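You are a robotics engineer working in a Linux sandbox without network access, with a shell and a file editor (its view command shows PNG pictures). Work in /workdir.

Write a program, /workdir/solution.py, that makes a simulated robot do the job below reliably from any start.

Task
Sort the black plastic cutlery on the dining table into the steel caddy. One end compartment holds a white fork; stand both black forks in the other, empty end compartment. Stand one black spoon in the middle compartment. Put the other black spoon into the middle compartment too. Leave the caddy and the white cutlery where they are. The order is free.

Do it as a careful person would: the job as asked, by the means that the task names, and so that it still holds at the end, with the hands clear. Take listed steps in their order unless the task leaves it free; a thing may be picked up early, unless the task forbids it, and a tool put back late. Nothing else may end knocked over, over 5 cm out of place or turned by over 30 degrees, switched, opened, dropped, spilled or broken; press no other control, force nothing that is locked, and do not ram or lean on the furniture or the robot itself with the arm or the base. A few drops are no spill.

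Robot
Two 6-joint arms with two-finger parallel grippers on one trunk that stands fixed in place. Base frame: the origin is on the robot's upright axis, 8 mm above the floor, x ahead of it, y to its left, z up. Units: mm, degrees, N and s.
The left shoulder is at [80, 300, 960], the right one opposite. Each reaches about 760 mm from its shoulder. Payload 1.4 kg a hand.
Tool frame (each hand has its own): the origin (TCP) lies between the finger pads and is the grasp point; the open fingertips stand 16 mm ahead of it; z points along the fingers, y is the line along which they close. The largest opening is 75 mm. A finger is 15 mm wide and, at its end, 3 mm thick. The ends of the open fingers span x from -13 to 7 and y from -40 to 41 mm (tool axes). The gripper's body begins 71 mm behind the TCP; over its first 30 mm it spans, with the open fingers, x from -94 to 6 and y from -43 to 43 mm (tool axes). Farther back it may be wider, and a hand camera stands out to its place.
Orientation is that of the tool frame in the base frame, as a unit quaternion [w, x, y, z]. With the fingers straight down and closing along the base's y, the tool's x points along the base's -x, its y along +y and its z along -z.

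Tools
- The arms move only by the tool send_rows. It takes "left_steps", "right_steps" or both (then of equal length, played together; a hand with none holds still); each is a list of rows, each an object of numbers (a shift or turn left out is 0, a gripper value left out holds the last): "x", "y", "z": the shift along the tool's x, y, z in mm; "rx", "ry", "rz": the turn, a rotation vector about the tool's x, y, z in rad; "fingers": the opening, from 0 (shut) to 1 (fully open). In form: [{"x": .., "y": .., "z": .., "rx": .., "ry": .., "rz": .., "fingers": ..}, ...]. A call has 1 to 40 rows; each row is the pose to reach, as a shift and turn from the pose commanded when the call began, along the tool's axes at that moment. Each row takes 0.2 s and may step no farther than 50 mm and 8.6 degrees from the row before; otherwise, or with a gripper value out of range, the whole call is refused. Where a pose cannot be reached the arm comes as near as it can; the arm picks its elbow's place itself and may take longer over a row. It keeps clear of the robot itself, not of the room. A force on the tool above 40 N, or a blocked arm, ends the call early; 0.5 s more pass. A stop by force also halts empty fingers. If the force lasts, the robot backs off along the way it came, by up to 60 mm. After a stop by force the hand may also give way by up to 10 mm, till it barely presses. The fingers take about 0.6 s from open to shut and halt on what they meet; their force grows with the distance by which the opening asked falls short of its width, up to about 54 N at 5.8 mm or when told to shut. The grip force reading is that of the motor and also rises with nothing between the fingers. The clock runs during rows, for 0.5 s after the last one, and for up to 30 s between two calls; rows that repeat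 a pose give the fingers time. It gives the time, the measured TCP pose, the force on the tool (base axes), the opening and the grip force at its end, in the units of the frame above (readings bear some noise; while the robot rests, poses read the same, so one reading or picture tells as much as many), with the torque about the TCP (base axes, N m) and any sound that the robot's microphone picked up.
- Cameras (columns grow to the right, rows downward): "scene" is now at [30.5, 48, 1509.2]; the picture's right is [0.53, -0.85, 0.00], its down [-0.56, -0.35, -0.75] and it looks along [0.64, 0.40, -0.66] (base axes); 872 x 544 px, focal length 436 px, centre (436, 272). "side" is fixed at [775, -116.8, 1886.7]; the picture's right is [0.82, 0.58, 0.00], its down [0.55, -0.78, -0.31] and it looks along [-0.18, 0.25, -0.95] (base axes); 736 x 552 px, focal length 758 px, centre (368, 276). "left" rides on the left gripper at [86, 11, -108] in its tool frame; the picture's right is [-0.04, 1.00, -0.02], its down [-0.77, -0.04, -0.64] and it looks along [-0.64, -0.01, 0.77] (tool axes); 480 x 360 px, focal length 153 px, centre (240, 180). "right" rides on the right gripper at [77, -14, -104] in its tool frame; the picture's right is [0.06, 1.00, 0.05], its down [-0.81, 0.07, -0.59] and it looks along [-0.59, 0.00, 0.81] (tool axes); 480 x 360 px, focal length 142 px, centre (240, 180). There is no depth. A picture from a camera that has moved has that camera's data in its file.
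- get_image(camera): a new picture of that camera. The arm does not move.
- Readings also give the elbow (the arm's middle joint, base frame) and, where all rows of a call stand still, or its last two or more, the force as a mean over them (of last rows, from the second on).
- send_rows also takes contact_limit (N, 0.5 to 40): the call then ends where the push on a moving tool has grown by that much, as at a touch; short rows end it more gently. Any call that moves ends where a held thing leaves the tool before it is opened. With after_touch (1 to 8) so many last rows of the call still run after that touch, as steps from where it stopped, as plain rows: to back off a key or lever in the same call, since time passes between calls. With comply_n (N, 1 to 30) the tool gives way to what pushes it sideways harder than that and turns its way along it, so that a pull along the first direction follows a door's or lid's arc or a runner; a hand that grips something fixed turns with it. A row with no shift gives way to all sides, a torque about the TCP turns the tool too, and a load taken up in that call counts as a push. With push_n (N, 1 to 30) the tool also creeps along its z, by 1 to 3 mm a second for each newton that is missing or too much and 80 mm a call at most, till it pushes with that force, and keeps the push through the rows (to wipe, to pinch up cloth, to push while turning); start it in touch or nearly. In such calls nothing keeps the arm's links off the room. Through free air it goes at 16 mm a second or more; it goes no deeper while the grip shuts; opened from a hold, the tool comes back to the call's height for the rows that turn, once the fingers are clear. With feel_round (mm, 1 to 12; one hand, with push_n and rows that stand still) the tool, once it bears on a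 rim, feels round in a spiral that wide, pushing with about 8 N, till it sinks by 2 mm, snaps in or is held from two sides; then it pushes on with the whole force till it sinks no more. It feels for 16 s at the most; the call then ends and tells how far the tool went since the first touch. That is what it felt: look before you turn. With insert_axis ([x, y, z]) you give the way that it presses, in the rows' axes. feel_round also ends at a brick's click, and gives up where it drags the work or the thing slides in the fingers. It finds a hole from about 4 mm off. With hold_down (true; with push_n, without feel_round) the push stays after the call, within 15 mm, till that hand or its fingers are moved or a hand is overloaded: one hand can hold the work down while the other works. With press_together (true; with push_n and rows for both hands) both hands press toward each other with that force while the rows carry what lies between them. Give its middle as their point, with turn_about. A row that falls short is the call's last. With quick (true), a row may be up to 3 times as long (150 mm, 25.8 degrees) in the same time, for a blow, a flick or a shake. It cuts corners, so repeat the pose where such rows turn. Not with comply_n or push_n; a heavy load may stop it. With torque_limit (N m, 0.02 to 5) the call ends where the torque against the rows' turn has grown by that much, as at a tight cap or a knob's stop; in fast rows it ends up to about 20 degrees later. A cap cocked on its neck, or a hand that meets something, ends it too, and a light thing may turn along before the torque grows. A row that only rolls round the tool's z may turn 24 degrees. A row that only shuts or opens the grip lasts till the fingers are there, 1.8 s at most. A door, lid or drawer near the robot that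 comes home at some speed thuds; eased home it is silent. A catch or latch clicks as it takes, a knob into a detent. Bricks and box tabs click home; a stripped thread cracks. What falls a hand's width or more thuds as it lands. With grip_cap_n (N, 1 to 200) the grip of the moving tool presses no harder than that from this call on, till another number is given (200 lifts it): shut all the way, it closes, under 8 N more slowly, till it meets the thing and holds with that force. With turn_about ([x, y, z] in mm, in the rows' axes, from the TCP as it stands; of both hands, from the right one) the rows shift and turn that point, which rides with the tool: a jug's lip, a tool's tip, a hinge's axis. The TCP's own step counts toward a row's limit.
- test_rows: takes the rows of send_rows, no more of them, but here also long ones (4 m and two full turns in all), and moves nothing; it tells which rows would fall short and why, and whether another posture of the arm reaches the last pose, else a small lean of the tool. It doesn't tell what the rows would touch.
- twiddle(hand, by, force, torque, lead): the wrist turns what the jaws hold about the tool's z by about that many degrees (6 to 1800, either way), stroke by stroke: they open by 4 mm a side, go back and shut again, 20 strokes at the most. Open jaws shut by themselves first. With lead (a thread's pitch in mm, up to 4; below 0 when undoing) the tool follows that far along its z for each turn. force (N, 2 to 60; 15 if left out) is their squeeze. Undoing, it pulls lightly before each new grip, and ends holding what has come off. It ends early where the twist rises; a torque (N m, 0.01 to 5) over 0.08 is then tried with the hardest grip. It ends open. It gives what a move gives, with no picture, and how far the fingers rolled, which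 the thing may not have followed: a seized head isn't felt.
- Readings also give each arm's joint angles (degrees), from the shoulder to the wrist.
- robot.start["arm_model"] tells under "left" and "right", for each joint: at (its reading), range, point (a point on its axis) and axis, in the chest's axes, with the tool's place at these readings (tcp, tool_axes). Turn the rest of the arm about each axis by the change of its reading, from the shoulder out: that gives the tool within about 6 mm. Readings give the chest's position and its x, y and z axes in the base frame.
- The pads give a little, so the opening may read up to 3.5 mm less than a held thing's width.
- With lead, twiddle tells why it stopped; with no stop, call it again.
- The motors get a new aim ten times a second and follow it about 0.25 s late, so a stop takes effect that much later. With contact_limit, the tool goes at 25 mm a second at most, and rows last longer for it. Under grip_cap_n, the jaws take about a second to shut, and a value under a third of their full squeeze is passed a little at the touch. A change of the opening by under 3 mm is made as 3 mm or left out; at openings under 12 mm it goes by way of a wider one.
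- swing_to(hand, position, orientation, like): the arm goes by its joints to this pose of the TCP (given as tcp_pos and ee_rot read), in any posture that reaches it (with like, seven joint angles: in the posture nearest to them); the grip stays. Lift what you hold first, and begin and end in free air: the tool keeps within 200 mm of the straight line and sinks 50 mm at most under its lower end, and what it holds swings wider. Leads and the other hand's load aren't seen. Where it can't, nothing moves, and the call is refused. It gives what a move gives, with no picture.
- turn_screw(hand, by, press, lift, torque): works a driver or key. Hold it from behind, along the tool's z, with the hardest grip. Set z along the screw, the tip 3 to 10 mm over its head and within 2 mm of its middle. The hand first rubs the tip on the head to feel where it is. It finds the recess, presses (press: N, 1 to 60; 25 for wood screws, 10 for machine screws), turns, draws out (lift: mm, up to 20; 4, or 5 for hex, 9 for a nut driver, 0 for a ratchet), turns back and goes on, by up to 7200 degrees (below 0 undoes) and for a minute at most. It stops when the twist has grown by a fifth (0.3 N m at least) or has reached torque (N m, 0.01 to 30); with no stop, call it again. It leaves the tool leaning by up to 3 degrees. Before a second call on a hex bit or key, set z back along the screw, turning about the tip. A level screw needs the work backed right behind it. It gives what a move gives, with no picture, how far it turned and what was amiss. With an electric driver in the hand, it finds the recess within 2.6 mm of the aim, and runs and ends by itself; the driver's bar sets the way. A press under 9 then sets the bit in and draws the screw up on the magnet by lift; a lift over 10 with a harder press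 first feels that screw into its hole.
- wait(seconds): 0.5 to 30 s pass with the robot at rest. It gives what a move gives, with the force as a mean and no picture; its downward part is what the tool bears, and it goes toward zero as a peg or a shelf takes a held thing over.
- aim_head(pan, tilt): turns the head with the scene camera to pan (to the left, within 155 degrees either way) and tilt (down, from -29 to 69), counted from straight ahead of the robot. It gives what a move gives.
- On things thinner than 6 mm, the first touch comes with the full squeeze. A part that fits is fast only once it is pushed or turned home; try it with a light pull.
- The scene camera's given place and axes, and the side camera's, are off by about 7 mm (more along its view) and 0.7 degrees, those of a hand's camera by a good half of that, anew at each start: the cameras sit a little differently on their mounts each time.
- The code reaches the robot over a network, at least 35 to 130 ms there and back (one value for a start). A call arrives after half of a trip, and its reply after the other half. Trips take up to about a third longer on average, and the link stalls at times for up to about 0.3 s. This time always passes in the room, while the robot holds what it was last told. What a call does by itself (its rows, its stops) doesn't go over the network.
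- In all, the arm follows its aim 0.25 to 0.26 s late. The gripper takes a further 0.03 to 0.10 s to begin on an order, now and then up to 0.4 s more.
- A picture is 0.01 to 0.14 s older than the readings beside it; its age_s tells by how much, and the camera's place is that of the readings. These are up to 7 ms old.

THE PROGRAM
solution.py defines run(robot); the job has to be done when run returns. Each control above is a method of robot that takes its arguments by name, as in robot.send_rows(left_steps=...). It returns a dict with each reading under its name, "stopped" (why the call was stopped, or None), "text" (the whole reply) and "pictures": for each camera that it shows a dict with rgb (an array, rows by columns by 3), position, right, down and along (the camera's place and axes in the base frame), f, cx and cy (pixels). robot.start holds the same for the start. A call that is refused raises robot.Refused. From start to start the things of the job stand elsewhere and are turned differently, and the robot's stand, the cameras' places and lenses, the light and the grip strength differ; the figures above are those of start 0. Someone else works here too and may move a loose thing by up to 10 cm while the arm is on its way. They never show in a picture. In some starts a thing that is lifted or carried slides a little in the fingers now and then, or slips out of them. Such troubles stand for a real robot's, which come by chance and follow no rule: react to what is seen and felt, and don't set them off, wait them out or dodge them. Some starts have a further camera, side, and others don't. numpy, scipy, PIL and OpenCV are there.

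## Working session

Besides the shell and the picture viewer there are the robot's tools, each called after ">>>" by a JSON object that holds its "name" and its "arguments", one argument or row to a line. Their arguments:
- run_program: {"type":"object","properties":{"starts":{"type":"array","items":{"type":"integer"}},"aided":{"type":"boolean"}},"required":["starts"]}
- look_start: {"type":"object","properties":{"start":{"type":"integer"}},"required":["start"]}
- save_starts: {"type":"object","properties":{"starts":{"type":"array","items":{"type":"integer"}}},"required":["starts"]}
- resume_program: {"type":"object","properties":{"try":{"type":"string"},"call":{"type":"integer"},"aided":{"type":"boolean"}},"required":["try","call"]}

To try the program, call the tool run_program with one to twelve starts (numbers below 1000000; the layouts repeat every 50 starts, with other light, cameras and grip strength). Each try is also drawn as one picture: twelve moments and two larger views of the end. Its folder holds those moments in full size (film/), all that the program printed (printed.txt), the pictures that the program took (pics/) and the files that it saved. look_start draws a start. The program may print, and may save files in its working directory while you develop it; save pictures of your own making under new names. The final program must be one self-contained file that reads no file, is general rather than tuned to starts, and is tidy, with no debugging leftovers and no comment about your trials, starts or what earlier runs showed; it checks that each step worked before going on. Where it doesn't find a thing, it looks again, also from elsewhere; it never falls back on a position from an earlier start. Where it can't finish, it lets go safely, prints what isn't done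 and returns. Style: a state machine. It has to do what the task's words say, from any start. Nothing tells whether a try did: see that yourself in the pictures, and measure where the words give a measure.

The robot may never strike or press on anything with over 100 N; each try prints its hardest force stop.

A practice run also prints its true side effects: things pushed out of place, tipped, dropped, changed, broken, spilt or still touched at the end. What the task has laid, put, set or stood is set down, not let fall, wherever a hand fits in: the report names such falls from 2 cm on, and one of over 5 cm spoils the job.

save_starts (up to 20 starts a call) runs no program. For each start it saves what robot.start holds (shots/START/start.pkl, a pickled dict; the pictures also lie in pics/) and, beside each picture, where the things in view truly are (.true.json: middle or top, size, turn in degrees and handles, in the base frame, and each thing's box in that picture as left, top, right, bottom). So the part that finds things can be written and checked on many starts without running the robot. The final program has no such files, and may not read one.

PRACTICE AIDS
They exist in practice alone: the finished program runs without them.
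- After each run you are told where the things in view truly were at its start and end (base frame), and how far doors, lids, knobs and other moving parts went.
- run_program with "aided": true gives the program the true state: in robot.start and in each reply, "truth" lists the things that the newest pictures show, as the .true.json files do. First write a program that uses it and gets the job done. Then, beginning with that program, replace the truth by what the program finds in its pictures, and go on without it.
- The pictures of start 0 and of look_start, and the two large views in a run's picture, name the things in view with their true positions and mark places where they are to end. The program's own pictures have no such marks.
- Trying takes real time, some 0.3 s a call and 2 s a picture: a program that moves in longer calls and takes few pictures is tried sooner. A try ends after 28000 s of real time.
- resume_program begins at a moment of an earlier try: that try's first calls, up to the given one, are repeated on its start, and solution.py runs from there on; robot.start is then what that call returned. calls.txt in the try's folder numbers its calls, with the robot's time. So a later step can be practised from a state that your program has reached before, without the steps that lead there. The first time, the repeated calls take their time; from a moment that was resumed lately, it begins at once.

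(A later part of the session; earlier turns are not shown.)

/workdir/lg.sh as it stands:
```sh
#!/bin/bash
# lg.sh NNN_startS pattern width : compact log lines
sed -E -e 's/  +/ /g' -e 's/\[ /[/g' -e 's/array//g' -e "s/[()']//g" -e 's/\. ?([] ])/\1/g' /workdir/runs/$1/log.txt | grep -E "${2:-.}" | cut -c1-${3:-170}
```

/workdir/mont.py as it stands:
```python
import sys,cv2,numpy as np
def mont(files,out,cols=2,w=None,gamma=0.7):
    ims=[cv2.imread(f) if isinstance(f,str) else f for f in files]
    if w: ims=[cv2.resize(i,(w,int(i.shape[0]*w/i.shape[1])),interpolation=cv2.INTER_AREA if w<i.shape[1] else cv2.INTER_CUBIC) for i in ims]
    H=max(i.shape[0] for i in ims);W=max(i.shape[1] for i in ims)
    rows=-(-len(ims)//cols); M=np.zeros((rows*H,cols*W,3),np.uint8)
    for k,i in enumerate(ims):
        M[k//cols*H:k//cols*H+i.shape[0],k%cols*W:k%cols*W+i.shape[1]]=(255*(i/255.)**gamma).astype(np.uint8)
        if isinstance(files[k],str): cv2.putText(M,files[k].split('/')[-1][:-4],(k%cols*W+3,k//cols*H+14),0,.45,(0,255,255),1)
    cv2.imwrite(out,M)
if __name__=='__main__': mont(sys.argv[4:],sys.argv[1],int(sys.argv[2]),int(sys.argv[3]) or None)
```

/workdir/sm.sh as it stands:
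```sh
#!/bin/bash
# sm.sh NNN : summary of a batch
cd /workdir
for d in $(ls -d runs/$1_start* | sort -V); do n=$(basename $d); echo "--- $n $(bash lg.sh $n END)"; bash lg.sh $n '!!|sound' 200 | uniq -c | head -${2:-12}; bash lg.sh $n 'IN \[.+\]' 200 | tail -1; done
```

>>> {"name": "run_program", "arguments": {
  "starts": [20,5,8,9,10,11,12,14],
  "aided": true
}}

```text
start 20: the program ran to its end; ended at 1511 s after 652 calls; force stops 0; side effects: none; picture: runs/021_start20/film.png
truly, at the start (base frame, mm): plastic fork middle [664.0, 27.0, 811.0], turned -173.0 degrees; left caddy compartment top [744.0, 145.0, 815.0], turned -14.0 degrees; plastic fork middle [530.0, 109.0, 811.0], turned -178.0 degrees; plastic spoon middle [732.0, 320.0, 811.0], turned 168.0 degrees; middle caddy compartment top [805.0, 130.0, 815.0], turned -14.0 degrees; plastic spoon middle [483.0, 275.0, 811.0], turned -83.0 degrees; plastic fork middle [794.0, -183.0, 811.0], turned 94.0 degrees; cutlery caddy middle [805.0, 130.0, 871.0], turned -14.0 degrees; plastic fork middle [811.0, -156.0, 809.0], turned 97.0 degrees
truly, at the end (base frame, mm): plastic fork middle [819.0, 135.0, 887.0], turned 26.0 degrees; left caddy compartment top [743.0, 145.0, 815.0], turned -14.0 degrees; plastic fork middle [725.0, 173.0, 901.0], turned 143.0 degrees; plastic spoon middle [676.0, 124.0, 810.0], turned -52.0 degrees; middle caddy compartment top [804.0, 130.0, 815.0], turned -14.0 degrees; plastic spoon middle [786.0, 155.0, 898.0], turned 142.0 degrees; plastic fork middle [794.0, -183.0, 811.0], turned 94.0 degrees; plastic fork middle [811.0, -156.0, 809.0], turned 97.0 degrees; plastic fork middle [827.0, -150.0, 817.0], turned 68.0 degrees; plastic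 spoon middle [837.0, -186.0, 817.0], turned 69.0 degrees; plastic fork middle [841.0, -146.0, 811.0], turned 91.0 degrees; plastic spoon middle [874.0, -149.0, 816.0], turned 115.0 degrees; plastic spoon middle [885.0, -101.0, 811.0], turned 104.0 degrees; plastic fork middle [877.0, -211.0, 811.0], turned 102.0 degrees; cutlery caddy middle [804.0, 130.0, 871.0], turned -14.0 degrees; plastic fork middle [904.0, -214.0, 814.0], turned 79.0 degrees

start 5: the program ran to its end; ended at 459 s after 316 calls; force stops 0; side effects: none; picture: runs/021_start5/film.png
truly, at the start (base frame, mm): plastic fork middle [611.0, -15.0, 827.0], turned 37.0 degrees; left caddy compartment top [767.0, 192.0, 831.0], turned 14.0 degrees; plastic fork middle [631.0, 122.0, 827.0], turned 16.0 degrees; plastic spoon middle [620.0, 256.0, 827.0], turned 165.0 degrees; middle caddy compartment top [829.0, 207.0, 831.0], turned 14.0 degrees; plastic spoon middle [568.0, 189.0, 827.0], turned -15.0 degrees; cutlery caddy middle [829.0, 207.0, 889.0], turned 14.0 degrees
truly, at the end (base frame, mm): plastic fork middle [735.0, 211.0, 920.0], turned 155.0 degrees; left caddy compartment top [766.0, 192.0, 831.0], turned 14.0 degrees; plastic fork middle [750.0, 164.0, 919.0], turned -167.0 degrees; plastic spoon middle [818.0, 177.0, 913.0], turned -163.0 degrees; middle caddy compartment top [829.0, 207.0, 831.0], turned 14.0 degrees; plastic spoon middle [814.0, 224.0, 908.0], turned -178.0 degrees

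start 8: the program ran to its end; ended at 455 s after 287 calls; force stops 0; side effects: none; picture: runs/021_start8/film.png
truly, at the start (base frame, mm): plastic fork middle [459.0, -221.0, 743.0], turned 145.0 degrees; left caddy compartment top [564.0, -111.0, 747.0], turned -7.0 degrees; plastic fork middle [387.0, -119.0, 743.0], turned -19.0 degrees; plastic spoon middle [573.0, 65.0, 743.0], turned -118.0 degrees; plastic spoon middle [426.0, 138.0, 743.0], turned 112.0 degrees; plastic fork middle [555.0, -389.0, 743.0], turned 86.0 degrees; plastic fork middle [575.0, -366.0, 741.0], turned 87.0 degrees; plastic fork middle [590.0, -363.0, 749.0], turned 60.0 degrees; plastic spoon middle [595.0, -398.0, 749.0], turned 61.0 degrees; plastic fork middle [603.0, -362.0, 743.0], turned 82.0 degrees; plastic spoon middle [633.0, -368.0, 748.0], turned 107.0 degrees; plastic spoon middle [650.0, -326.0, 743.0], turned 96.0 degrees; plastic fork middle [628.0, -426.0, 743.0], turned 93.0 degrees; cutlery caddy middle [626.0, -118.0, 802.0], turned -7.0 degrees; plastic fork middle [649.0, -432.0, 747.0], turned 74.0 degrees; plastic fork middle [667.0, -418.0, 751.0], turned 44.0 degrees
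truly, at the end (base frame, mm): plastic fork middle [543.0, -84.0, 831.0], turned 160.0 degrees; left caddy compartment top [564.0, -111.0, 747.0], turned -6.0 degrees; plastic fork middle [538.0, -133.0, 832.0], turned -159.0 degrees; plastic spoon middle [601.0, -140.0, 828.0], turned -163.0 degrees; plastic spoon middle [605.0, -90.0, 829.0], turned 123.0 degrees

start 9: the program ran to its end; ended at 370 s after 242 calls; force stops 0; side effects: none; picture: runs/021_start9/film.png
truly, at the start (base frame, mm): plastic fork middle [363.0, -225.0, 742.0], turned -15.0 degrees; left caddy compartment top [530.0, -18.0, 746.0], turned -10.0 degrees; plastic fork middle [360.0, -79.0, 742.0], turned -4.0 degrees; plastic spoon middle [586.0, 106.0, 742.0], turned -142.0 degrees; middle caddy compartment top [587.0, -29.0, 746.0], turned -10.0 degrees; plastic spoon middle [374.0, 153.0, 742.0], turned 73.0 degrees; plastic fork middle [547.0, -301.0, 742.0], turned 88.0 degrees; plastic fork middle [565.0, -278.0, 740.0], turned 90.0 degrees; plastic fork middle [581.0, -274.0, 747.0], turned 62.0 degrees; plastic spoon middle [586.0, -308.0, 748.0], turned 63.0 degrees; plastic fork middle [594.0, -273.0, 742.0], turned 84.0 degrees; plastic spoon middle [623.0, -278.0, 746.0], turned 109.0 degrees; plastic fork middle [620.0, -335.0, 742.0], turned 95.0 degrees; plastic fork middle [644.0, -340.0, 745.0], turned 73.0 degrees; plastic spoon middle [639.0, -236.0, 742.0], turned 98.0 degrees; plastic fork middle [658.0, -326.0, 749.0], turned 46.0 degrees
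truly, at the end (base frame, mm): plastic fork middle [535.0, -43.0, 819.0], turned -21.0 degrees; left caddy compartment top [529.0, -18.0, 746.0], turned -10.0 degrees; plastic fork middle [509.0, 5.0, 826.0], turned 163.0 degrees; plastic spoon middle [592.0, -41.0, 816.0], turned 4.0 degrees; middle caddy compartment top [587.0, -29.0, 746.0], turned -10.0 degrees; plastic spoon middle [569.0, -1.0, 823.0], turned 118.0 degrees

start 10: the program ran to its end; ended at 390 s after 147 calls; force stops 0; side effects: none; picture: runs/021_start10/film.png
truly, at the start (base frame, mm): plastic fork middle [347.0, -67.0, 729.0], turned -135.0 degrees; left caddy compartment top [525.0, 91.0, 733.0], turned 6.0 degrees; plastic fork middle [381.0, 41.0, 729.0], turned -12.0 degrees; plastic spoon middle [412.0, 161.0, 729.0], turned -98.0 degrees; middle caddy compartment top [585.0, 98.0, 733.0], turned 6.0 degrees; plastic spoon middle [288.0, 219.0, 729.0], turned 68.0 degrees; plastic fork middle [577.0, -178.0, 729.0], turned 99.0 degrees; plastic fork middle [592.0, -152.0, 727.0], turned 101.0 degrees; cutlery caddy middle [585.0, 98.0, 787.0], turned 6.0 degrees; plastic fork middle [605.0, -146.0, 735.0], turned 73.0 degrees; plastic spoon middle [617.0, -178.0, 735.0], turned 74.0 degrees; plastic fork middle [638.0, 125.0, 813.0], turned 97.0 degrees; small flowered vase middle [573.0, 504.0, 756.0], turned -4.0 degrees; plastic fork middle [617.0, -141.0, 729.0], turned 95.0 degrees; plastic fork middle [655.0, -197.0, 729.0], turned 106.0 degrees; plastic spoon middle [648.0, -141.0, 734.0], turned 120.0 degrees
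truly, at the end (base frame, mm): plastic fork middle [347.0, -67.0, 729.0], turned -135.0 degrees; left caddy compartment top [525.0, 91.0, 733.0], turned 6.0 degrees; plastic fork middle [381.0, 41.0, 729.0], turned -12.0 degrees; plastic spoon middle [412.0, 161.0, 729.0], turned -98.0 degrees; middle caddy compartment top [585.0, 98.0, 733.0], turned 6.0 degrees; plastic spoon middle [288.0, 219.0, 729.0], turned 68.0 degrees

start 11: the program ran to its end; ended at 334 s after 215 calls; force stops 0; side effects: none; picture: runs/021_start11/film.png
truly, at the start (base frame, mm): plastic fork middle [370.0, -167.0, 751.0], turned 133.0 degrees; left caddy compartment top [514.0, -24.0, 755.0], turned 5.0 degrees; plastic fork middle [371.0, -75.0, 751.0], turned -6.0 degrees; plastic spoon middle [480.0, 209.0, 751.0], turned 102.0 degrees; middle caddy compartment top [568.0, -19.0, 755.0], turned 5.0 degrees; plastic spoon middle [331.0, 146.0, 751.0], turned -83.0 degrees; plastic fork middle [515.0, -298.0, 751.0], turned 86.0 degrees; plastic fork middle [534.0, -275.0, 749.0], turned 88.0 degrees; plastic fork middle [550.0, -272.0, 756.0], turned 60.0 degrees; plastic spoon middle [554.0, -307.0, 755.0], turned 61.0 degrees; plastic fork middle [563.0, -271.0, 751.0], turned 82.0 degrees; plastic spoon middle [592.0, -277.0, 756.0], turned 107.0 degrees; plastic fork middle [588.0, -335.0, 751.0], turned 93.0 degrees; plastic fork middle [612.0, -341.0, 753.0], turned 71.0 degrees; plastic spoon middle [610.0, -235.0, 751.0], turned 96.0 degrees; plastic fork middle [628.0, -328.0, 758.0], turned 43.0 degrees
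truly, at the end (base frame, mm): plastic fork middle [493.0, -42.0, 830.0], turned -173.0 degrees; left caddy compartment top [514.0, -23.0, 755.0], turned 4.0 degrees; plastic fork middle [490.0, -5.0, 830.0], turned -179.0 degrees; plastic spoon middle [550.0, -42.0, 827.0], turned -140.0 degrees; middle caddy compartment top [568.0, -19.0, 755.0], turned 4.0 degrees; plastic spoon middle [558.0, -2.0, 820.0], turned 175.0 degrees

start 12: the program ran to its end; ended at 272 s after 169 calls; force stops 0; side effects: none; picture: runs/021_start12/film.png
truly, at the start (base frame, mm): plastic fork middle [347.0, -161.0, 711.0], turned 40.0 degrees; left caddy compartment top [479.0, 36.0, 715.0], turned -3.0 degrees; plastic fork middle [299.0, -40.0, 711.0], turned 15.0 degrees; plastic spoon middle [347.0, 175.0, 711.0], turned 78.0 degrees; middle caddy compartment top [532.0, 33.0, 715.0], turned -3.0 degrees; plastic spoon middle [255.0, 242.0, 711.0], turned -100.0 degrees; cutlery caddy middle [532.0, 33.0, 762.0], turned -3.0 degrees; plastic fork middle [586.0, 50.0, 785.0], turned 91.0 degrees; plastic fork middle [507.0, -229.0, 710.0], turned 93.0 degrees; plastic fork middle [491.0, -252.0, 711.0], turned 90.0 degrees; plastic fork middle [522.0, -224.0, 716.0], turned 65.0 degrees; plastic fork middle [535.0, -222.0, 711.0], turned 87.0 degrees; plastic spoon middle [529.0, -257.0, 716.0], turned 66.0 degrees; plastic spoon middle [563.0, -226.0, 716.0], turned 111.0 degrees; plastic spoon middle [576.0, -185.0, 711.0], turned 100.0 degrees
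truly, at the end (base frame, mm): plastic fork middle [458.0, 57.0, 787.0], turned 129.0 degrees; left caddy compartment top [478.0, 36.0, 715.0], turned -2.0 degrees; plastic fork middle [467.0, 5.0, 787.0], turned -127.0 degrees; plastic spoon middle [512.0, 57.0, 784.0], turned 142.0 degrees; middle caddy compartment top [530.0, 34.0, 715.0], turned -2.0 degrees; plastic spoon middle [510.0, 14.0, 784.0], turned -117.0 degrees

start 14: the program ran to its end; ended at 365 s after 239 calls; force stops 0; side effects: none; picture: runs/021_start14/film.png
truly, at the start (base frame, mm): plastic fork middle [342.0, -114.0, 731.0], turned -49.0 degrees; left caddy compartment top [477.0, 96.0, 734.0], turned 7.0 degrees; plastic fork middle [350.0, 68.0, 731.0], turned -91.0 degrees; plastic spoon middle [409.0, 321.0, 731.0], turned -171.0 degrees; middle caddy compartment top [535.0, 103.0, 734.0], turned 7.0 degrees; plastic spoon middle [270.0, 239.0, 731.0], turned 138.0 degrees; plastic fork middle [529.0, -169.0, 731.0], turned 99.0 degrees; plastic fork middle [542.0, -144.0, 729.0], turned 101.0 degrees; plastic fork middle [587.0, 130.0, 812.0], turned 97.0 degrees; cutlery caddy middle [535.0, 103.0, 787.0], turned 7.0 degrees; plastic fork middle [556.0, -138.0, 736.0], turned 73.0 degrees; plastic spoon middle [568.0, -169.0, 736.0], turned 74.0 degrees; small flowered vase middle [521.0, 504.0, 758.0], turned -3.0 degrees; plastic fork middle [606.0, -188.0, 731.0], turned 107.0 degrees; plastic fork middle [568.0, -133.0, 731.0], turned 96.0 degrees; plastic fork middle [630.0, -189.0, 734.0], turned 84.0 degrees
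truly, at the end (base frame, mm): plastic fork middle [450.0, 114.0, 815.0], turned 176.0 degrees; plastic fork middle [456.0, 74.0, 814.0], turned -160.0 degrees; plastic spoon middle [515.0, 77.0, 812.0], turned -114.0 degrees; middle caddy compartment top [535.0, 103.0, 734.0], turned 7.0 degrees; plastic spoon middle [511.0, 122.0, 811.0], turned 129.0 degrees
```

```bash
cd /workdir && bash sm.sh 021
```

```text
--- 021_start5 END cpu 76 grasps 9 setbacks 1
      1 !! approach: the spoon is not where it was
 IN [f, [-92., 23., 97], 94, 2, f, [-89., -27., 96], 100, 0, s, [-20., -31., 90], 104, -1, s, [-12., 16., 85], 113, -6]
--- 021_start8 END cpu 87 grasps 8 setbacks 1
      1 !! approach: the spoon is not where it was
 IN [f, [-86., 22., 96], 98, 0, f, [-86., -27., 97], 97, 1, s, [-23., -27., 93], 97, 2, s, [-24., 23., 94], 93, 3]
--- 021_start9 END cpu 66 grasps 6 setbacks 0
 IN [f, [-39., -20., 83], 60, -15, f, [-73., 22., 90], 96, 0, s, [17., -8., 80], 61, -13, s, [-13., 27., 87], 92, 1]
--- 021_start10 END cpu 128 grasps 0 setbacks 16
     16 !! calibrate: the hand does not see the caddy
      1 !! Not done: 2 black forks not in the caddy.
      1 !! Not done: 2 black spoons not in the caddy.
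--- 021_start11 END cpu 65 grasps 6 setbacks 1
      1 !! approach: the spoon is not where it was
 IN [f, [-72., -19., 81], 95, 0, f, [-72., 18., 81], 94, 0, s, [-15., -24., 78], 94, 2, s, [-4., 16., 71], 113, -6]
--- 021_start12 END cpu 48 grasps 4 setbacks 0
 IN [f, [-81., 15., 80], 95, 2, f, [-70., -37., 80], 96, 1, s, [-27., 17., 77], 93, 1, s, [-27., -26., 77], 92, 3]
--- 021_start14 END cpu 70 grasps 6 setbacks 0
 IN [f, [-80., 18., 91], 96, 0, f, [-79., -22., 90], 99, 0, s, [-20., -26., 88], 92, 3, s, [-18., 19., 87], 95, 4]
--- 021_start20 END cpu 529 grasps 19 setbacks 16
      1 !! lay_down: stopped in row 17 left hand: the held thing left the tool; the commanded pose is now the measured one
      1 !! lower: stopped in row 3 left hand: the held thing left the tool; the commanded pose is now the measured one
      1 !! carry: the fingers have no hold of the spoon
      1 !! carry: stopped in row 5 left hand: the held thing left the tool; the commanded pose is now the measured one
     12 !! approach: the spoon is not where it was
      1 !! Not done: 1 black forks not in the caddy.
 IN [f, [10., 12., 85], 115, -14, f, [-90., 26., 99], 98, 1, s, [-26., 24., 96], 93, 2]
```

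```bash
cd /workdir && bash lg.sh 021_start10 . 170 | head -24; ls runs/021_start10/fit | head -8 | tr '\n' ' '; python3 mont.py tmp/m.png 2 700 runs/021_start10/fit/003_scene.jpg runs/021_start10/fit/005_left.jpg
```

```text
== raise_arms t=0
 1 l n23 tool [347.6 301.5 758.7] lag [5.2 1.3 -5.2] 0.7 w 74.9 
 2 r n23 tool [345.6 -301 760.1] lag [3.2 -1.2 -3.8] 1.0 w 74.9 
== survey t=10.5
 3 scene caddy: ok n73 0.96 sur 0 [565.1 83.9 6.2] z 756.4 s 0.982
 3 scene fork0: ok n74 0.99 sur 0 [373.1 31.1 -12.7] z 756.5 s 0.984 ERR [-7.9 -9.9 33.4] -0.7 0.0
 3 scene spoon0: ok n78 0.97 sur 1 [401.8 143.2 -99.1] z 756.4 s 0.983 ERR [-10.2 -17.8 33.3] -1.1 0.0
 3 scene fork1: ok n74 1.00 sur 0 [338.5 -70.3 -135.5] z 756.5 s 0.984 ERR [-8.5 -3.3 33.4] -0.5 0.0
 3 scene spoon1: ok n78 0.96 sur 0 [284.8 200.6 67.6] z 756.2 s 0.983 ERR [-3.2 -18.4 33.1] -0.4 0.0
 table 756.2 0.983 caddy [564 85.2 6.3] [fork, [372.7, 32.2, -12.6], spoon, [401.2, 144.3, -99.1], fork, [338.6, -69.8, -135.5], spoon, [284.8, 200.6, 67.6]] [f, 0.96, Tr
 IN []
== choose t=10.5
 cost 3.3 left spoon [284.8 200.6 67.6] pad [50.1 0 8.5] z [-34.2 0 -94] x -1 spot None q [7.8 29.2 128.4 32.8 17.2 -58.3] cpu 1.9
== calibrate t=10.5
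 4 l n23 tool [458.2 18.7 199.7] lag [-0.2 1.5 2.8] 0.8 w 74.9 
 5 left fingers: ok n50 1.00 sur 4 [3 -0.6 6.4 0.2 0 -0.2]
 5 left caddy: ok n52 0.94 sur 2 [577.7 90.1 6.4] z 733.1 s 1.012 ERR [-7.3 -7.9 7.8] 0.4 0.0
 5 left fork0: ok n53 0.94 sur 1 [379.7 35 -12.4] z 734.3 s 1.008 ERR [-1.3 -6 11.3] -0.4 0.0
 5 left spoon0: out of sight
 5 left fork1: ok n74 0.97 sur 4 [346.8 -71.8 -135.2] z 732.5 s 1.011 ERR [-0.2 -4.8 9.6] -0.2 0.0
 5 left spoon1: out of sight
 6 l n10 tool [450.9 197.4 193.3] lag [-1.1 -1 -2.9] 1.2 w 74.9 
 7 left fingers: ok n50 0.98 sur 0 [3.1 -0.4 6.3 0.2 -0.1 -0.2]
 7 left caddy: FAIL n89 0.56 sur 12 [577.6 87.6 6] z 732.7 s 1.011 ERR [-7.4 -10.4 7.4] 0.0 0.0
003_scene.jpg 003_scene.pkl 003_top.jpg 005_left.jpg 005_left.pkl 007_left.jpg 007_left.pkl 012_scene.jpg 
```

View /workdir/tmp/m.png

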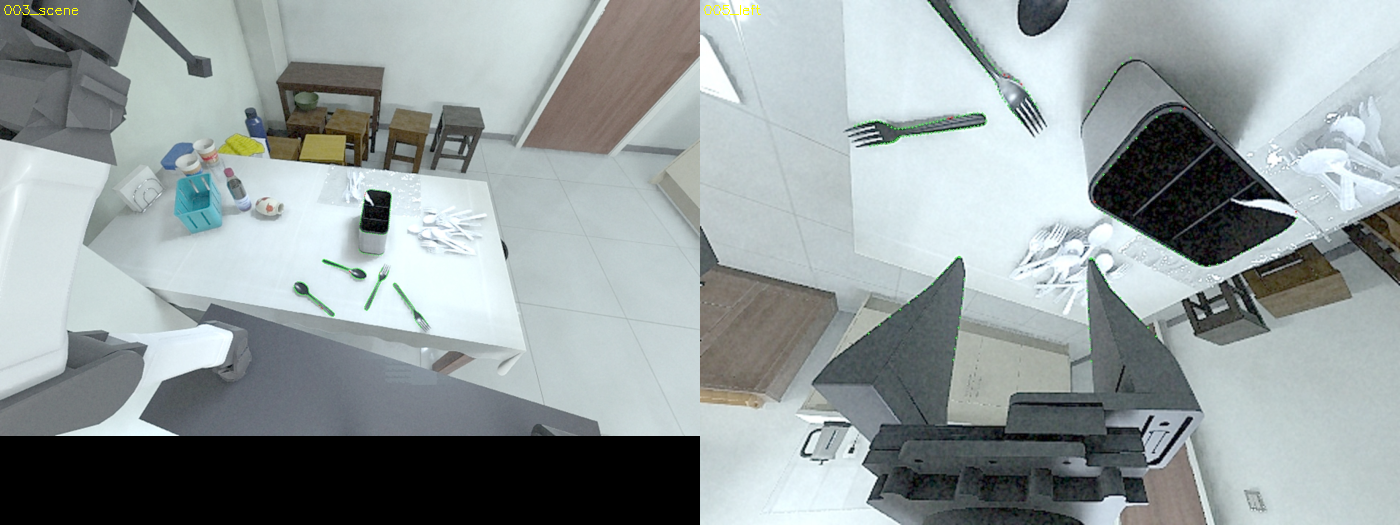

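```bash
cd /workdir && bash lg.sh 021_start10 'left caddy' 120 | head -12; python3 - <<'E'
import cv2
a=cv2.imread('/workdir/runs/021_start10/fit/007_left.jpg'); cv2.imwrite('/workdir/tmp/m.png',a[:450])
E
```

```text
 5 left caddy: ok n52 0.94 sur 2 [577.7 90.1 6.4] z 733.1 s 1.012 ERR [-7.3 -7.9 7.8] 0.4 0.0
 7 left caddy: FAIL n89 0.56 sur 12 [577.6 87.6 6] z 732.7 s 1.011 ERR [-7.4 -10.4 7.4] 0.0 0.0
 14 left caddy: ok n52 0.92 sur 1 [577.2 89.6 6.2] z 732.1 s 1.012 ERR [-7.8 -8.4 6.8] 0.2 0.0
 16 left caddy: FAIL n89 0.47 sur 11 [578.1 88.4 6.2] z 730.9 s 1.014 ERR [-6.9 -9.6 5.7] 0.2 0.0
 23 left caddy: ok n52 0.92 sur 1 [577.4 89.3 6.2] z 732.0 s 1.013 ERR [-7.6 -8.7 6.8] 0.2 0.0
 25 left caddy: FAIL n89 0.45 sur 9 [577.6 88.3 6.2] z 731.4 s 1.013 ERR [-7.4 -9.7 6.3] 0.2 0.0
 32 left caddy: ok n53 0.92 sur 1 [577.7 89.3 6.2] z 731.7 s 1.013 ERR [-7.3 -8.7 6.5] 0.2 0.0
 34 left caddy: FAIL n89 0.43 sur 8 [578 88.6 6.2] z 730.9 s 1.014 ERR [-7 -9.4 5.8] 0.2 0.0
 41 left caddy: ok n53 0.92 sur 0 [577.9 89.3 6.3] z 731.2 s 1.014 ERR [-7.1 -8.7 6.1] 0.3 0.0
 43 left caddy: FAIL n89 0.44 sur 8 [578.3 88.8 6.3] z 730.5 s 1.015 ERR [-6.7 -9.2 5.4] 0.3 0.0
 50 left caddy: ok n53 0.94 sur 0 [578.4 89.3 6.3] z 730.6 s 1.015 ERR [-6.6 -8.7 5.5] 0.3 0.0
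 52 left caddy: FAIL n89 0.42 sur 7 [578.6 88.9 6.3] z 730.1 s 1.016 ERR [-6.4 -9.1 5.1] 0.3 0.0
```

View /workdir/tmp/m.png

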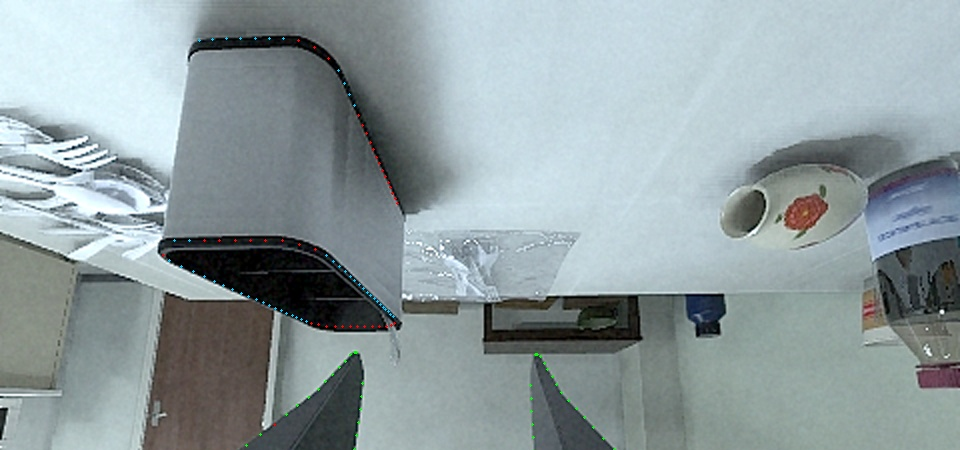

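```bash
cd /workdir && wc -l parts/*.py && cat parts/10_geometry.py parts/20_shapes.py
```

```text
  171 parts/10_geometry.py
  128 parts/20_shapes.py
  180 parts/30_vision.py
   94 parts/40_belief.py
  111 parts/50_arm.py
  187 parts/60_world.py
  223 parts/70_planner.py
  285 parts/80_sorter.py
   91 parts/99_dev.py
 1470 total
"""Sort the black forks and spoons into the steel caddy, handles down.

The head camera finds the caddy and the cutlery. Their outlines are then fitted in every
picture, which refines one estimate of the table, the things and the errors of the arms and
cameras. Each piece is pinched by the sides of its head, turned upright and lowered to the floor
of its compartment. A piece that cannot be taken that way is first laid down in a better place.
The states are the methods of Sorter. Units are mm, degrees and N; poses are 4 x 4 matrices.
"""
import itertools
from dataclasses import dataclass

import cv2
import numpy as np
from scipy import ndimage
from scipy.spatial.transform import Rotation


# ---------------------------------------------------------------- geometry

def shift(x=0.0, y=0.0, z=0.0):
    offset = np.stack(np.broadcast_arrays(x, y, z), -1)
    pose = np.tile(np.eye(4), offset.shape[:-1] + (1, 1))
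    pose[..., :3, 3] = offset
    return pose


def spin(axis, degrees):
    angle = np.radians(degrees)
    i, j = {"x": (1, 2), "y": (2, 0), "z": (0, 1)}[axis]
    pose = np.tile(np.eye(4), np.shape(angle) + (1, 1))
    pose[..., i, i] = pose[..., j, j] = np.cos(angle)
    pose[..., j, i] = np.sin(angle)
    pose[..., i, j] = -np.sin(angle)
    return pose


def enlarge(scale):
    return np.diag([scale, scale, scale, 1.0])


def from_six(six):
    """Pose from a shift and a rotation vector in degrees."""
    pose = shift(*six[:3])
    pose[:3, :3] = cv2.Rodrigues(np.radians(np.asarray(six[3:], float)))[0]
    return pose


def to_six(pose):
    return np.r_[pose[:3, 3], Rotation.from_matrix(pose[:3, :3]).as_rotvec(degrees=True)]


def between(start, goal):
    """The goal pose in the frame of the start pose."""
    return np.linalg.inv(start) @ goal


def steps_apart(start, goal, length, angle):
    """How many steps of this length and angle lie between two poses."""
    step = to_six(between(start, goal))
    return max(norm(step[:3]) / length, norm(step[3:]) / angle)


def apply(pose, points):
    return np.asarray(points) @ np.swapaxes(pose[..., :3, :3], -1, -2) + pose[..., None, :3, 3]


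def place(pose, balls):
    """Like apply, for rows of x, y, z and radius."""
    points = apply(pose, balls[..., :3])
    return np.concatenate([points, np.broadcast_to(balls[..., 3:], points.shape[:-1] + (1,))], -1)


def norm(v):
    return np.linalg.norm(v, axis=-1)


def unit(v):
    return v / np.maximum(norm(v), 1e-9)[..., None]


def wrap(degrees):
    return (degrees + 180.0) % 360.0 - 180.0


def bearing(v):
    return np.degrees(np.arctan2(v[1], v[0]))


def combinations(*values):
    """One array per argument, which together list all combinations."""
    return np.array(list(itertools.product(*values)), float).T


def resample(corners, step):
    """Evenly spaced rows along a polyline; the first three columns set the distance."""
    corners = np.asarray(corners, float)
    run = np.r_[0, np.cumsum(norm(np.diff(corners[:, :3], axis=0)))]
    at = np.linspace(0, run[-1], int(np.ceil(run[-1] / step)) + 1)
    return np.stack([np.interp(at, run, column) for column in corners.T], -1)


def box_distance(points, low, high):
    outside = np.maximum(np.asarray(low) - points, points - np.asarray(high))
    return norm(np.maximum(outside, 0)) + np.minimum(outside.max(-1), 0)


def segment_distance(points, a, b):
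    share = np.clip((points - a) @ (b - a) / ((b - a) @ (b - a)), 0, 1)
    return norm(points - a - share[..., None] * (b - a))


def prism_distance(sideways, above):
    """Distance to an upright prism, from the distances to its outline and to its top."""
    return box_distance(np.stack([sideways, above], -1), -np.inf, 0.0)


class Kinematics:
    """One arm: yaw, three parallel pitch joints, a side bend and a roll."""
    OFFSET, UPPER, FORE, FORE_SKEW, WRIST = 20.0, 264.0, 252.2, -13.77, 74.0
    TOOL = np.array([44.0, 0.0, 166.3])
    JOINT_STIFFNESS = 80000.0  # N mm / rad, at the shoulder and the elbow

    def __init__(self, model, chest):
        self.sign = np.sign(model["axis"][0][2])
        self.root = np.array([*model["point"][0][:2], model["point"][1][2]]) + chest
        ends = np.array([self.joints(side) for side in np.array(model["range"]).T])
        self.low, self.high = ends.min(0), ends.max(0)
        self.low[2] = 12.0 - self.FORE_SKEW  # keep the elbow bent

    def joints(self, reading):
        q, s = reading, self.sign
        return np.array([s * q[0], q[1], q[3], q[4], s * (q[5] - 90.0), s * q[6]])

    def chain(self, joints):
        """Frames at the shoulder, the elbow, the two wrist joints and the tool."""
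        q = np.moveaxis(np.asarray(joints, float), -1, 0)
        shoulder = shift(*self.root) @ spin("z", q[0]) @ shift(x=self.OFFSET)
        elbow = shoulder @ spin("y", q[1]) @ shift(z=self.UPPER)
        wrist = elbow @ spin("y", q[2] + self.FORE_SKEW) @ shift(z=self.FORE)
        hand = wrist @ spin("y", q[3] - self.FORE_SKEW) @ shift(z=self.WRIST)
        return shoulder, elbow, wrist, hand, hand @ spin("x", q[4]) @ spin("z", q[5]) @ shift(*self.TOOL)

    def forward(self, joints):
        return self.chain(joints)[-1]

    def inverse(self, pose):
        """Joint angles for tool poses, regardless of the limits; NaN where out of reach."""
        hand = pose[..., :3, 3] - pose[..., :3, :3] @ self.TOOL - self.root
        yaw = np.arctan2(hand[..., 1], hand[..., 0])
        local = spin("z", -np.degrees(yaw)) @ pose
        bend = np.arcsin(np.clip(-local[..., 1, 2], -1, 1))
        pitch = np.arctan2(local[..., 0, 2], local[..., 2, 2]) % (2 * np.pi)
        roll = np.arctan2(local[..., 1, 0], local[..., 1, 1])
        out = norm(hand[..., :2]) - self.OFFSET - self.WRIST * np.sin(pitch)
        up = hand[..., 2] - self.WRIST * np.cos(pitch)
        cosine = (out ** 2 + up ** 2 - self.UPPER ** 2 - self.FORE ** 2) / (2 * self.UPPER * self.FORE)
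        fold = np.arccos(np.where(np.abs(cosine) <= 1, cosine, np.nan))
        shoulder = np.arctan2(out, up) - np.arctan2(self.FORE * np.sin(fold), self.UPPER + self.FORE * cosine)
        elbow = fold - np.radians(self.FORE_SKEW)
        return np.degrees(np.stack([yaw, shoulder, elbow, pitch - shoulder - elbow, bend, roll], -1))

    def slack(self, joints):
        """Degrees left to the nearest joint limit; negative where the arm cannot go."""
        return np.nan_to_num(np.minimum(joints - self.low, self.high - joints).min(-1), nan=-180.0)

    def give(self, joints):
        """How far the tool yields to an upward push, in mm per N."""
        shoulder, elbow, _, _, tool = self.chain(joints)
        return sum(norm(tool[:2, 3] - joint[:2, 3]) ** 2 for joint in (shoulder, elbow)) / self.JOINT_STIFFNESS


# ---------------------------------------------------------------- shapes, at scale 1
# A "part" is a convex body given by balls, as rows of x, y, z and radius.

@dataclass
class Outline:
    """Points on the border of a dark thing, with directions along it and out of it."""
    points: np.ndarray
    along: np.ndarray
    out: np.ndarray

    @classmethod
    def of_ring(cls, points):
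        along = unit(np.roll(points, -1, 0) - np.roll(points, 1, 0))
        return cls(points, along, np.cross(along, [0, 0, 1]))

    def __getitem__(self, keep):
        return Outline(self.points[keep], self.along[keep], self.out[keep])

    def __add__(self, other):
        return Outline(*(np.vstack(pair) for pair in zip(vars(self).values(), vars(other).values())))


class Cutlery:
    """A kind of piece as it lies: x runs from the handle to the head, z up from the table."""

    def __init__(self, name, head, solid_to, x, half_width, height):
        self.name, self.head, self.solid_to = name, head, solid_to
        self.profile = np.array([x, half_width, height], float)
        self.end, self.tip = x[-1], np.array([x[0], 0, 3.0])
        side = self.side(np.r_[x[:2], np.arange(x[2], self.end, 4.0)])
        ring = Outline.of_ring(np.vstack([side * [1, -1, 1], side[::-1]]))
        self.outline = ring[ring.points[:, 0] < solid_to + 18]
        x, radius, z = self.side(np.linspace(-self.end + 4, self.end - 6, 14)).T
        self.spine = np.c_[x, 0 * x, z, radius]

    def side(self, x):
        """Rows of x, half width and height."""
        return np.stack([np.interp(x, self.profile[0], row) for row in self.profile], -1)

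    def silhouette(self, x, y):
        """How much of the table the piece covers at these points; tines cover about half."""
        inside = (np.abs(y) < self.side(x)[..., 1]) & (np.abs(x) < self.end)
        return inside * np.where(x > self.solid_to, np.interp(x, [self.solid_to, self.end + 1], [0.65, 0.3]), 1.0)


FORK = Cutlery("fork", head=48.5, solid_to=47.0,
               x=[-80.5, -78.5, -74, -68, -46, -22, -2, 12, 18, 21.5, 25.5, 29.5, 33.5, 38, 46, 62, 80.5],
               half_width=[2.5, 5, 6.1, 6.5, 6, 5, 4.1, 4.1, 4.5, 5.4, 7.7, 9.5, 10.7, 11.7, 12.1, 11.3, 9.7],
               height=[1.3, 1.3, 1.5, 2, 4.3, 7.7, 10.2, 10.2, 9, 7.8, 6.2, 4.4, 2.8, 1.8, 1.8, 5.5, 11])
SPOON = Cutlery("spoon", head=51.0, solid_to=76.7,
                x=[-76.7, -75, -71, -64, -51, -31, -11, 5, 17, 21, 25, 29, 33, 41, 49, 57, 65, 73, 76.7],
                half_width=[2.5, 4.4, 5.9, 6.4, 6.3, 5.4, 4.4, 3.7, 3.9, 4.5, 6.2, 9.8, 13, 15.9, 16.9, 15.8,
                            13.1, 7.9, 2],
                height=[1.3, 1.3, 1.5, 2, 3.5, 6.8, 9.6, 10.6, 10.3, 10.3, 10.3, 10.5, 11, 11.5, 11.5, 11.5,
                        11.5, 11.5, 11.5])


class Caddy:
    """Its frame lies on the table under its middle, with x toward the white fork's end."""
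    HALF, CORNER, HEIGHT, BAND = np.array([90.0, 44.0]), 22.0, 122.0, 4.0
    FLOOR, WALL, DIVIDER, CELL, HALF_CELL = 9.5, 5.0, 101.0, 57.5, 26.5
    MIDDLE = {SPOON: 0.0, FORK: -CELL}

    @classmethod
    def sideways(cls, points):
        """Distance from the outer wall, seen from above."""
        core = cls.HALF - cls.CORNER
        return box_distance(points[..., :2], -core, core) - cls.CORNER

    @classmethod
    def room(cls, points, middle):
        """How far points lie inside the walls of the compartment around this x."""
        return np.minimum(np.where(points[..., 2] < cls.HEIGHT, -cls.sideways(points) - cls.WALL, np.inf),
                          np.where(points[..., 2] < cls.DIVIDER, cls.HALF_CELL - abs(points[..., 0] - middle), np.inf))

    @classmethod
    def ring(cls, z):
        angle = np.radians(np.arange(1, 362, 4))
        way = np.c_[np.cos(angle), np.sin(angle)]
        flat = np.sign(way) * (cls.HALF - cls.CORNER) + cls.CORNER * way
        return resample(np.c_[flat, np.full(len(flat), z)], 8.0)[:-1]

    @classmethod
    def part(cls):
        return np.pad(np.vstack([cls.ring(0.0), cls.ring(cls.HEIGHT)]), ((0, 0), (0, 1)))

    @classmethod
    def outline(cls, eye):
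        """The borders of the black rim and foot, as seen from a point in the caddy's frame."""
        top, band, foot = (Outline.of_ring(cls.ring(z)) for z in (cls.HEIGHT, cls.HEIGHT - cls.BAND, 0.0))
        facing = np.sum(foot.out * unit(eye - foot.points), -1)
        return top[facing <= 0] + band[facing > 0.15] + foot[facing > 0.2]


class Gripper:
    """The hand in its tool frame."""
    OPENING = 75.0
    PAD = shift(-2.0, 0.0, 8.0)
    FINGER = resample([(7, -70, 26), (7, -45, 22), (7, -10, 7), (7, 16, 3), (-5, 16, 3), (-16, 4, 5),
                       (-36, -25, 14), (-60, -40, 20), (-94, -54, 26), (-94, -70, 26), (7, -70, 26)], 11.0)
    BODY = np.vstack([resample([(6, -43, z, 3), (6, 43, z, 3), (-94, 43, z, 3), (-94, -43, z, 3), (6, -43, z, 3)], 31.0)
                      for z in (-71, -101)])
    WRIST = resample([(-44, 0, -110, 32), (-44, 0, -166, 40)], 30.0)

    @classmethod
    def tips(cls, opening):
        return np.array([(x, y, 16.0) for x in (7, -5) for y in (-opening / 2 - 3, opening / 2 + 3)])

    @classmethod
    def parts(cls, opening):
        x, z, thickness = cls.FINGER.T
        fingers = [np.vstack([np.c_[x, side * (opening / 2 + share * thickness), z, 0 * x] for share in (0, 1)])
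                   for side in (1, -1)]
        return [*fingers, cls.BODY, cls.WRIST]

    @classmethod
    def outline(cls, opening):
        """The fingers' ends as the hand's own camera sees them."""
        edges = []
        for mirror in np.array([(1, 1, 1), (1, -1, 1)]):
            for corners, step, out in (([(7, 2.9, 14), (7, 7.2, -10), (7, 19.6, -40)], 5.0, (0, 1, 0)),
                                       ([(-7.1, 0, 12), (-14.3, 0, 4), (-33, 0, -25)], 6.0, (0, -1, 0)),
                                       ([(7, 1, 16), (7, 2, 16)], 0.5, (0, 0, 1))):
                points = (resample(corners, step) + [0, opening / 2, 0]) * mirror
                edges.append(Outline(points, unit(np.gradient(points, axis=0)), 0 * points + out * mirror))
        return sum(edges[1:], edges[0])
```

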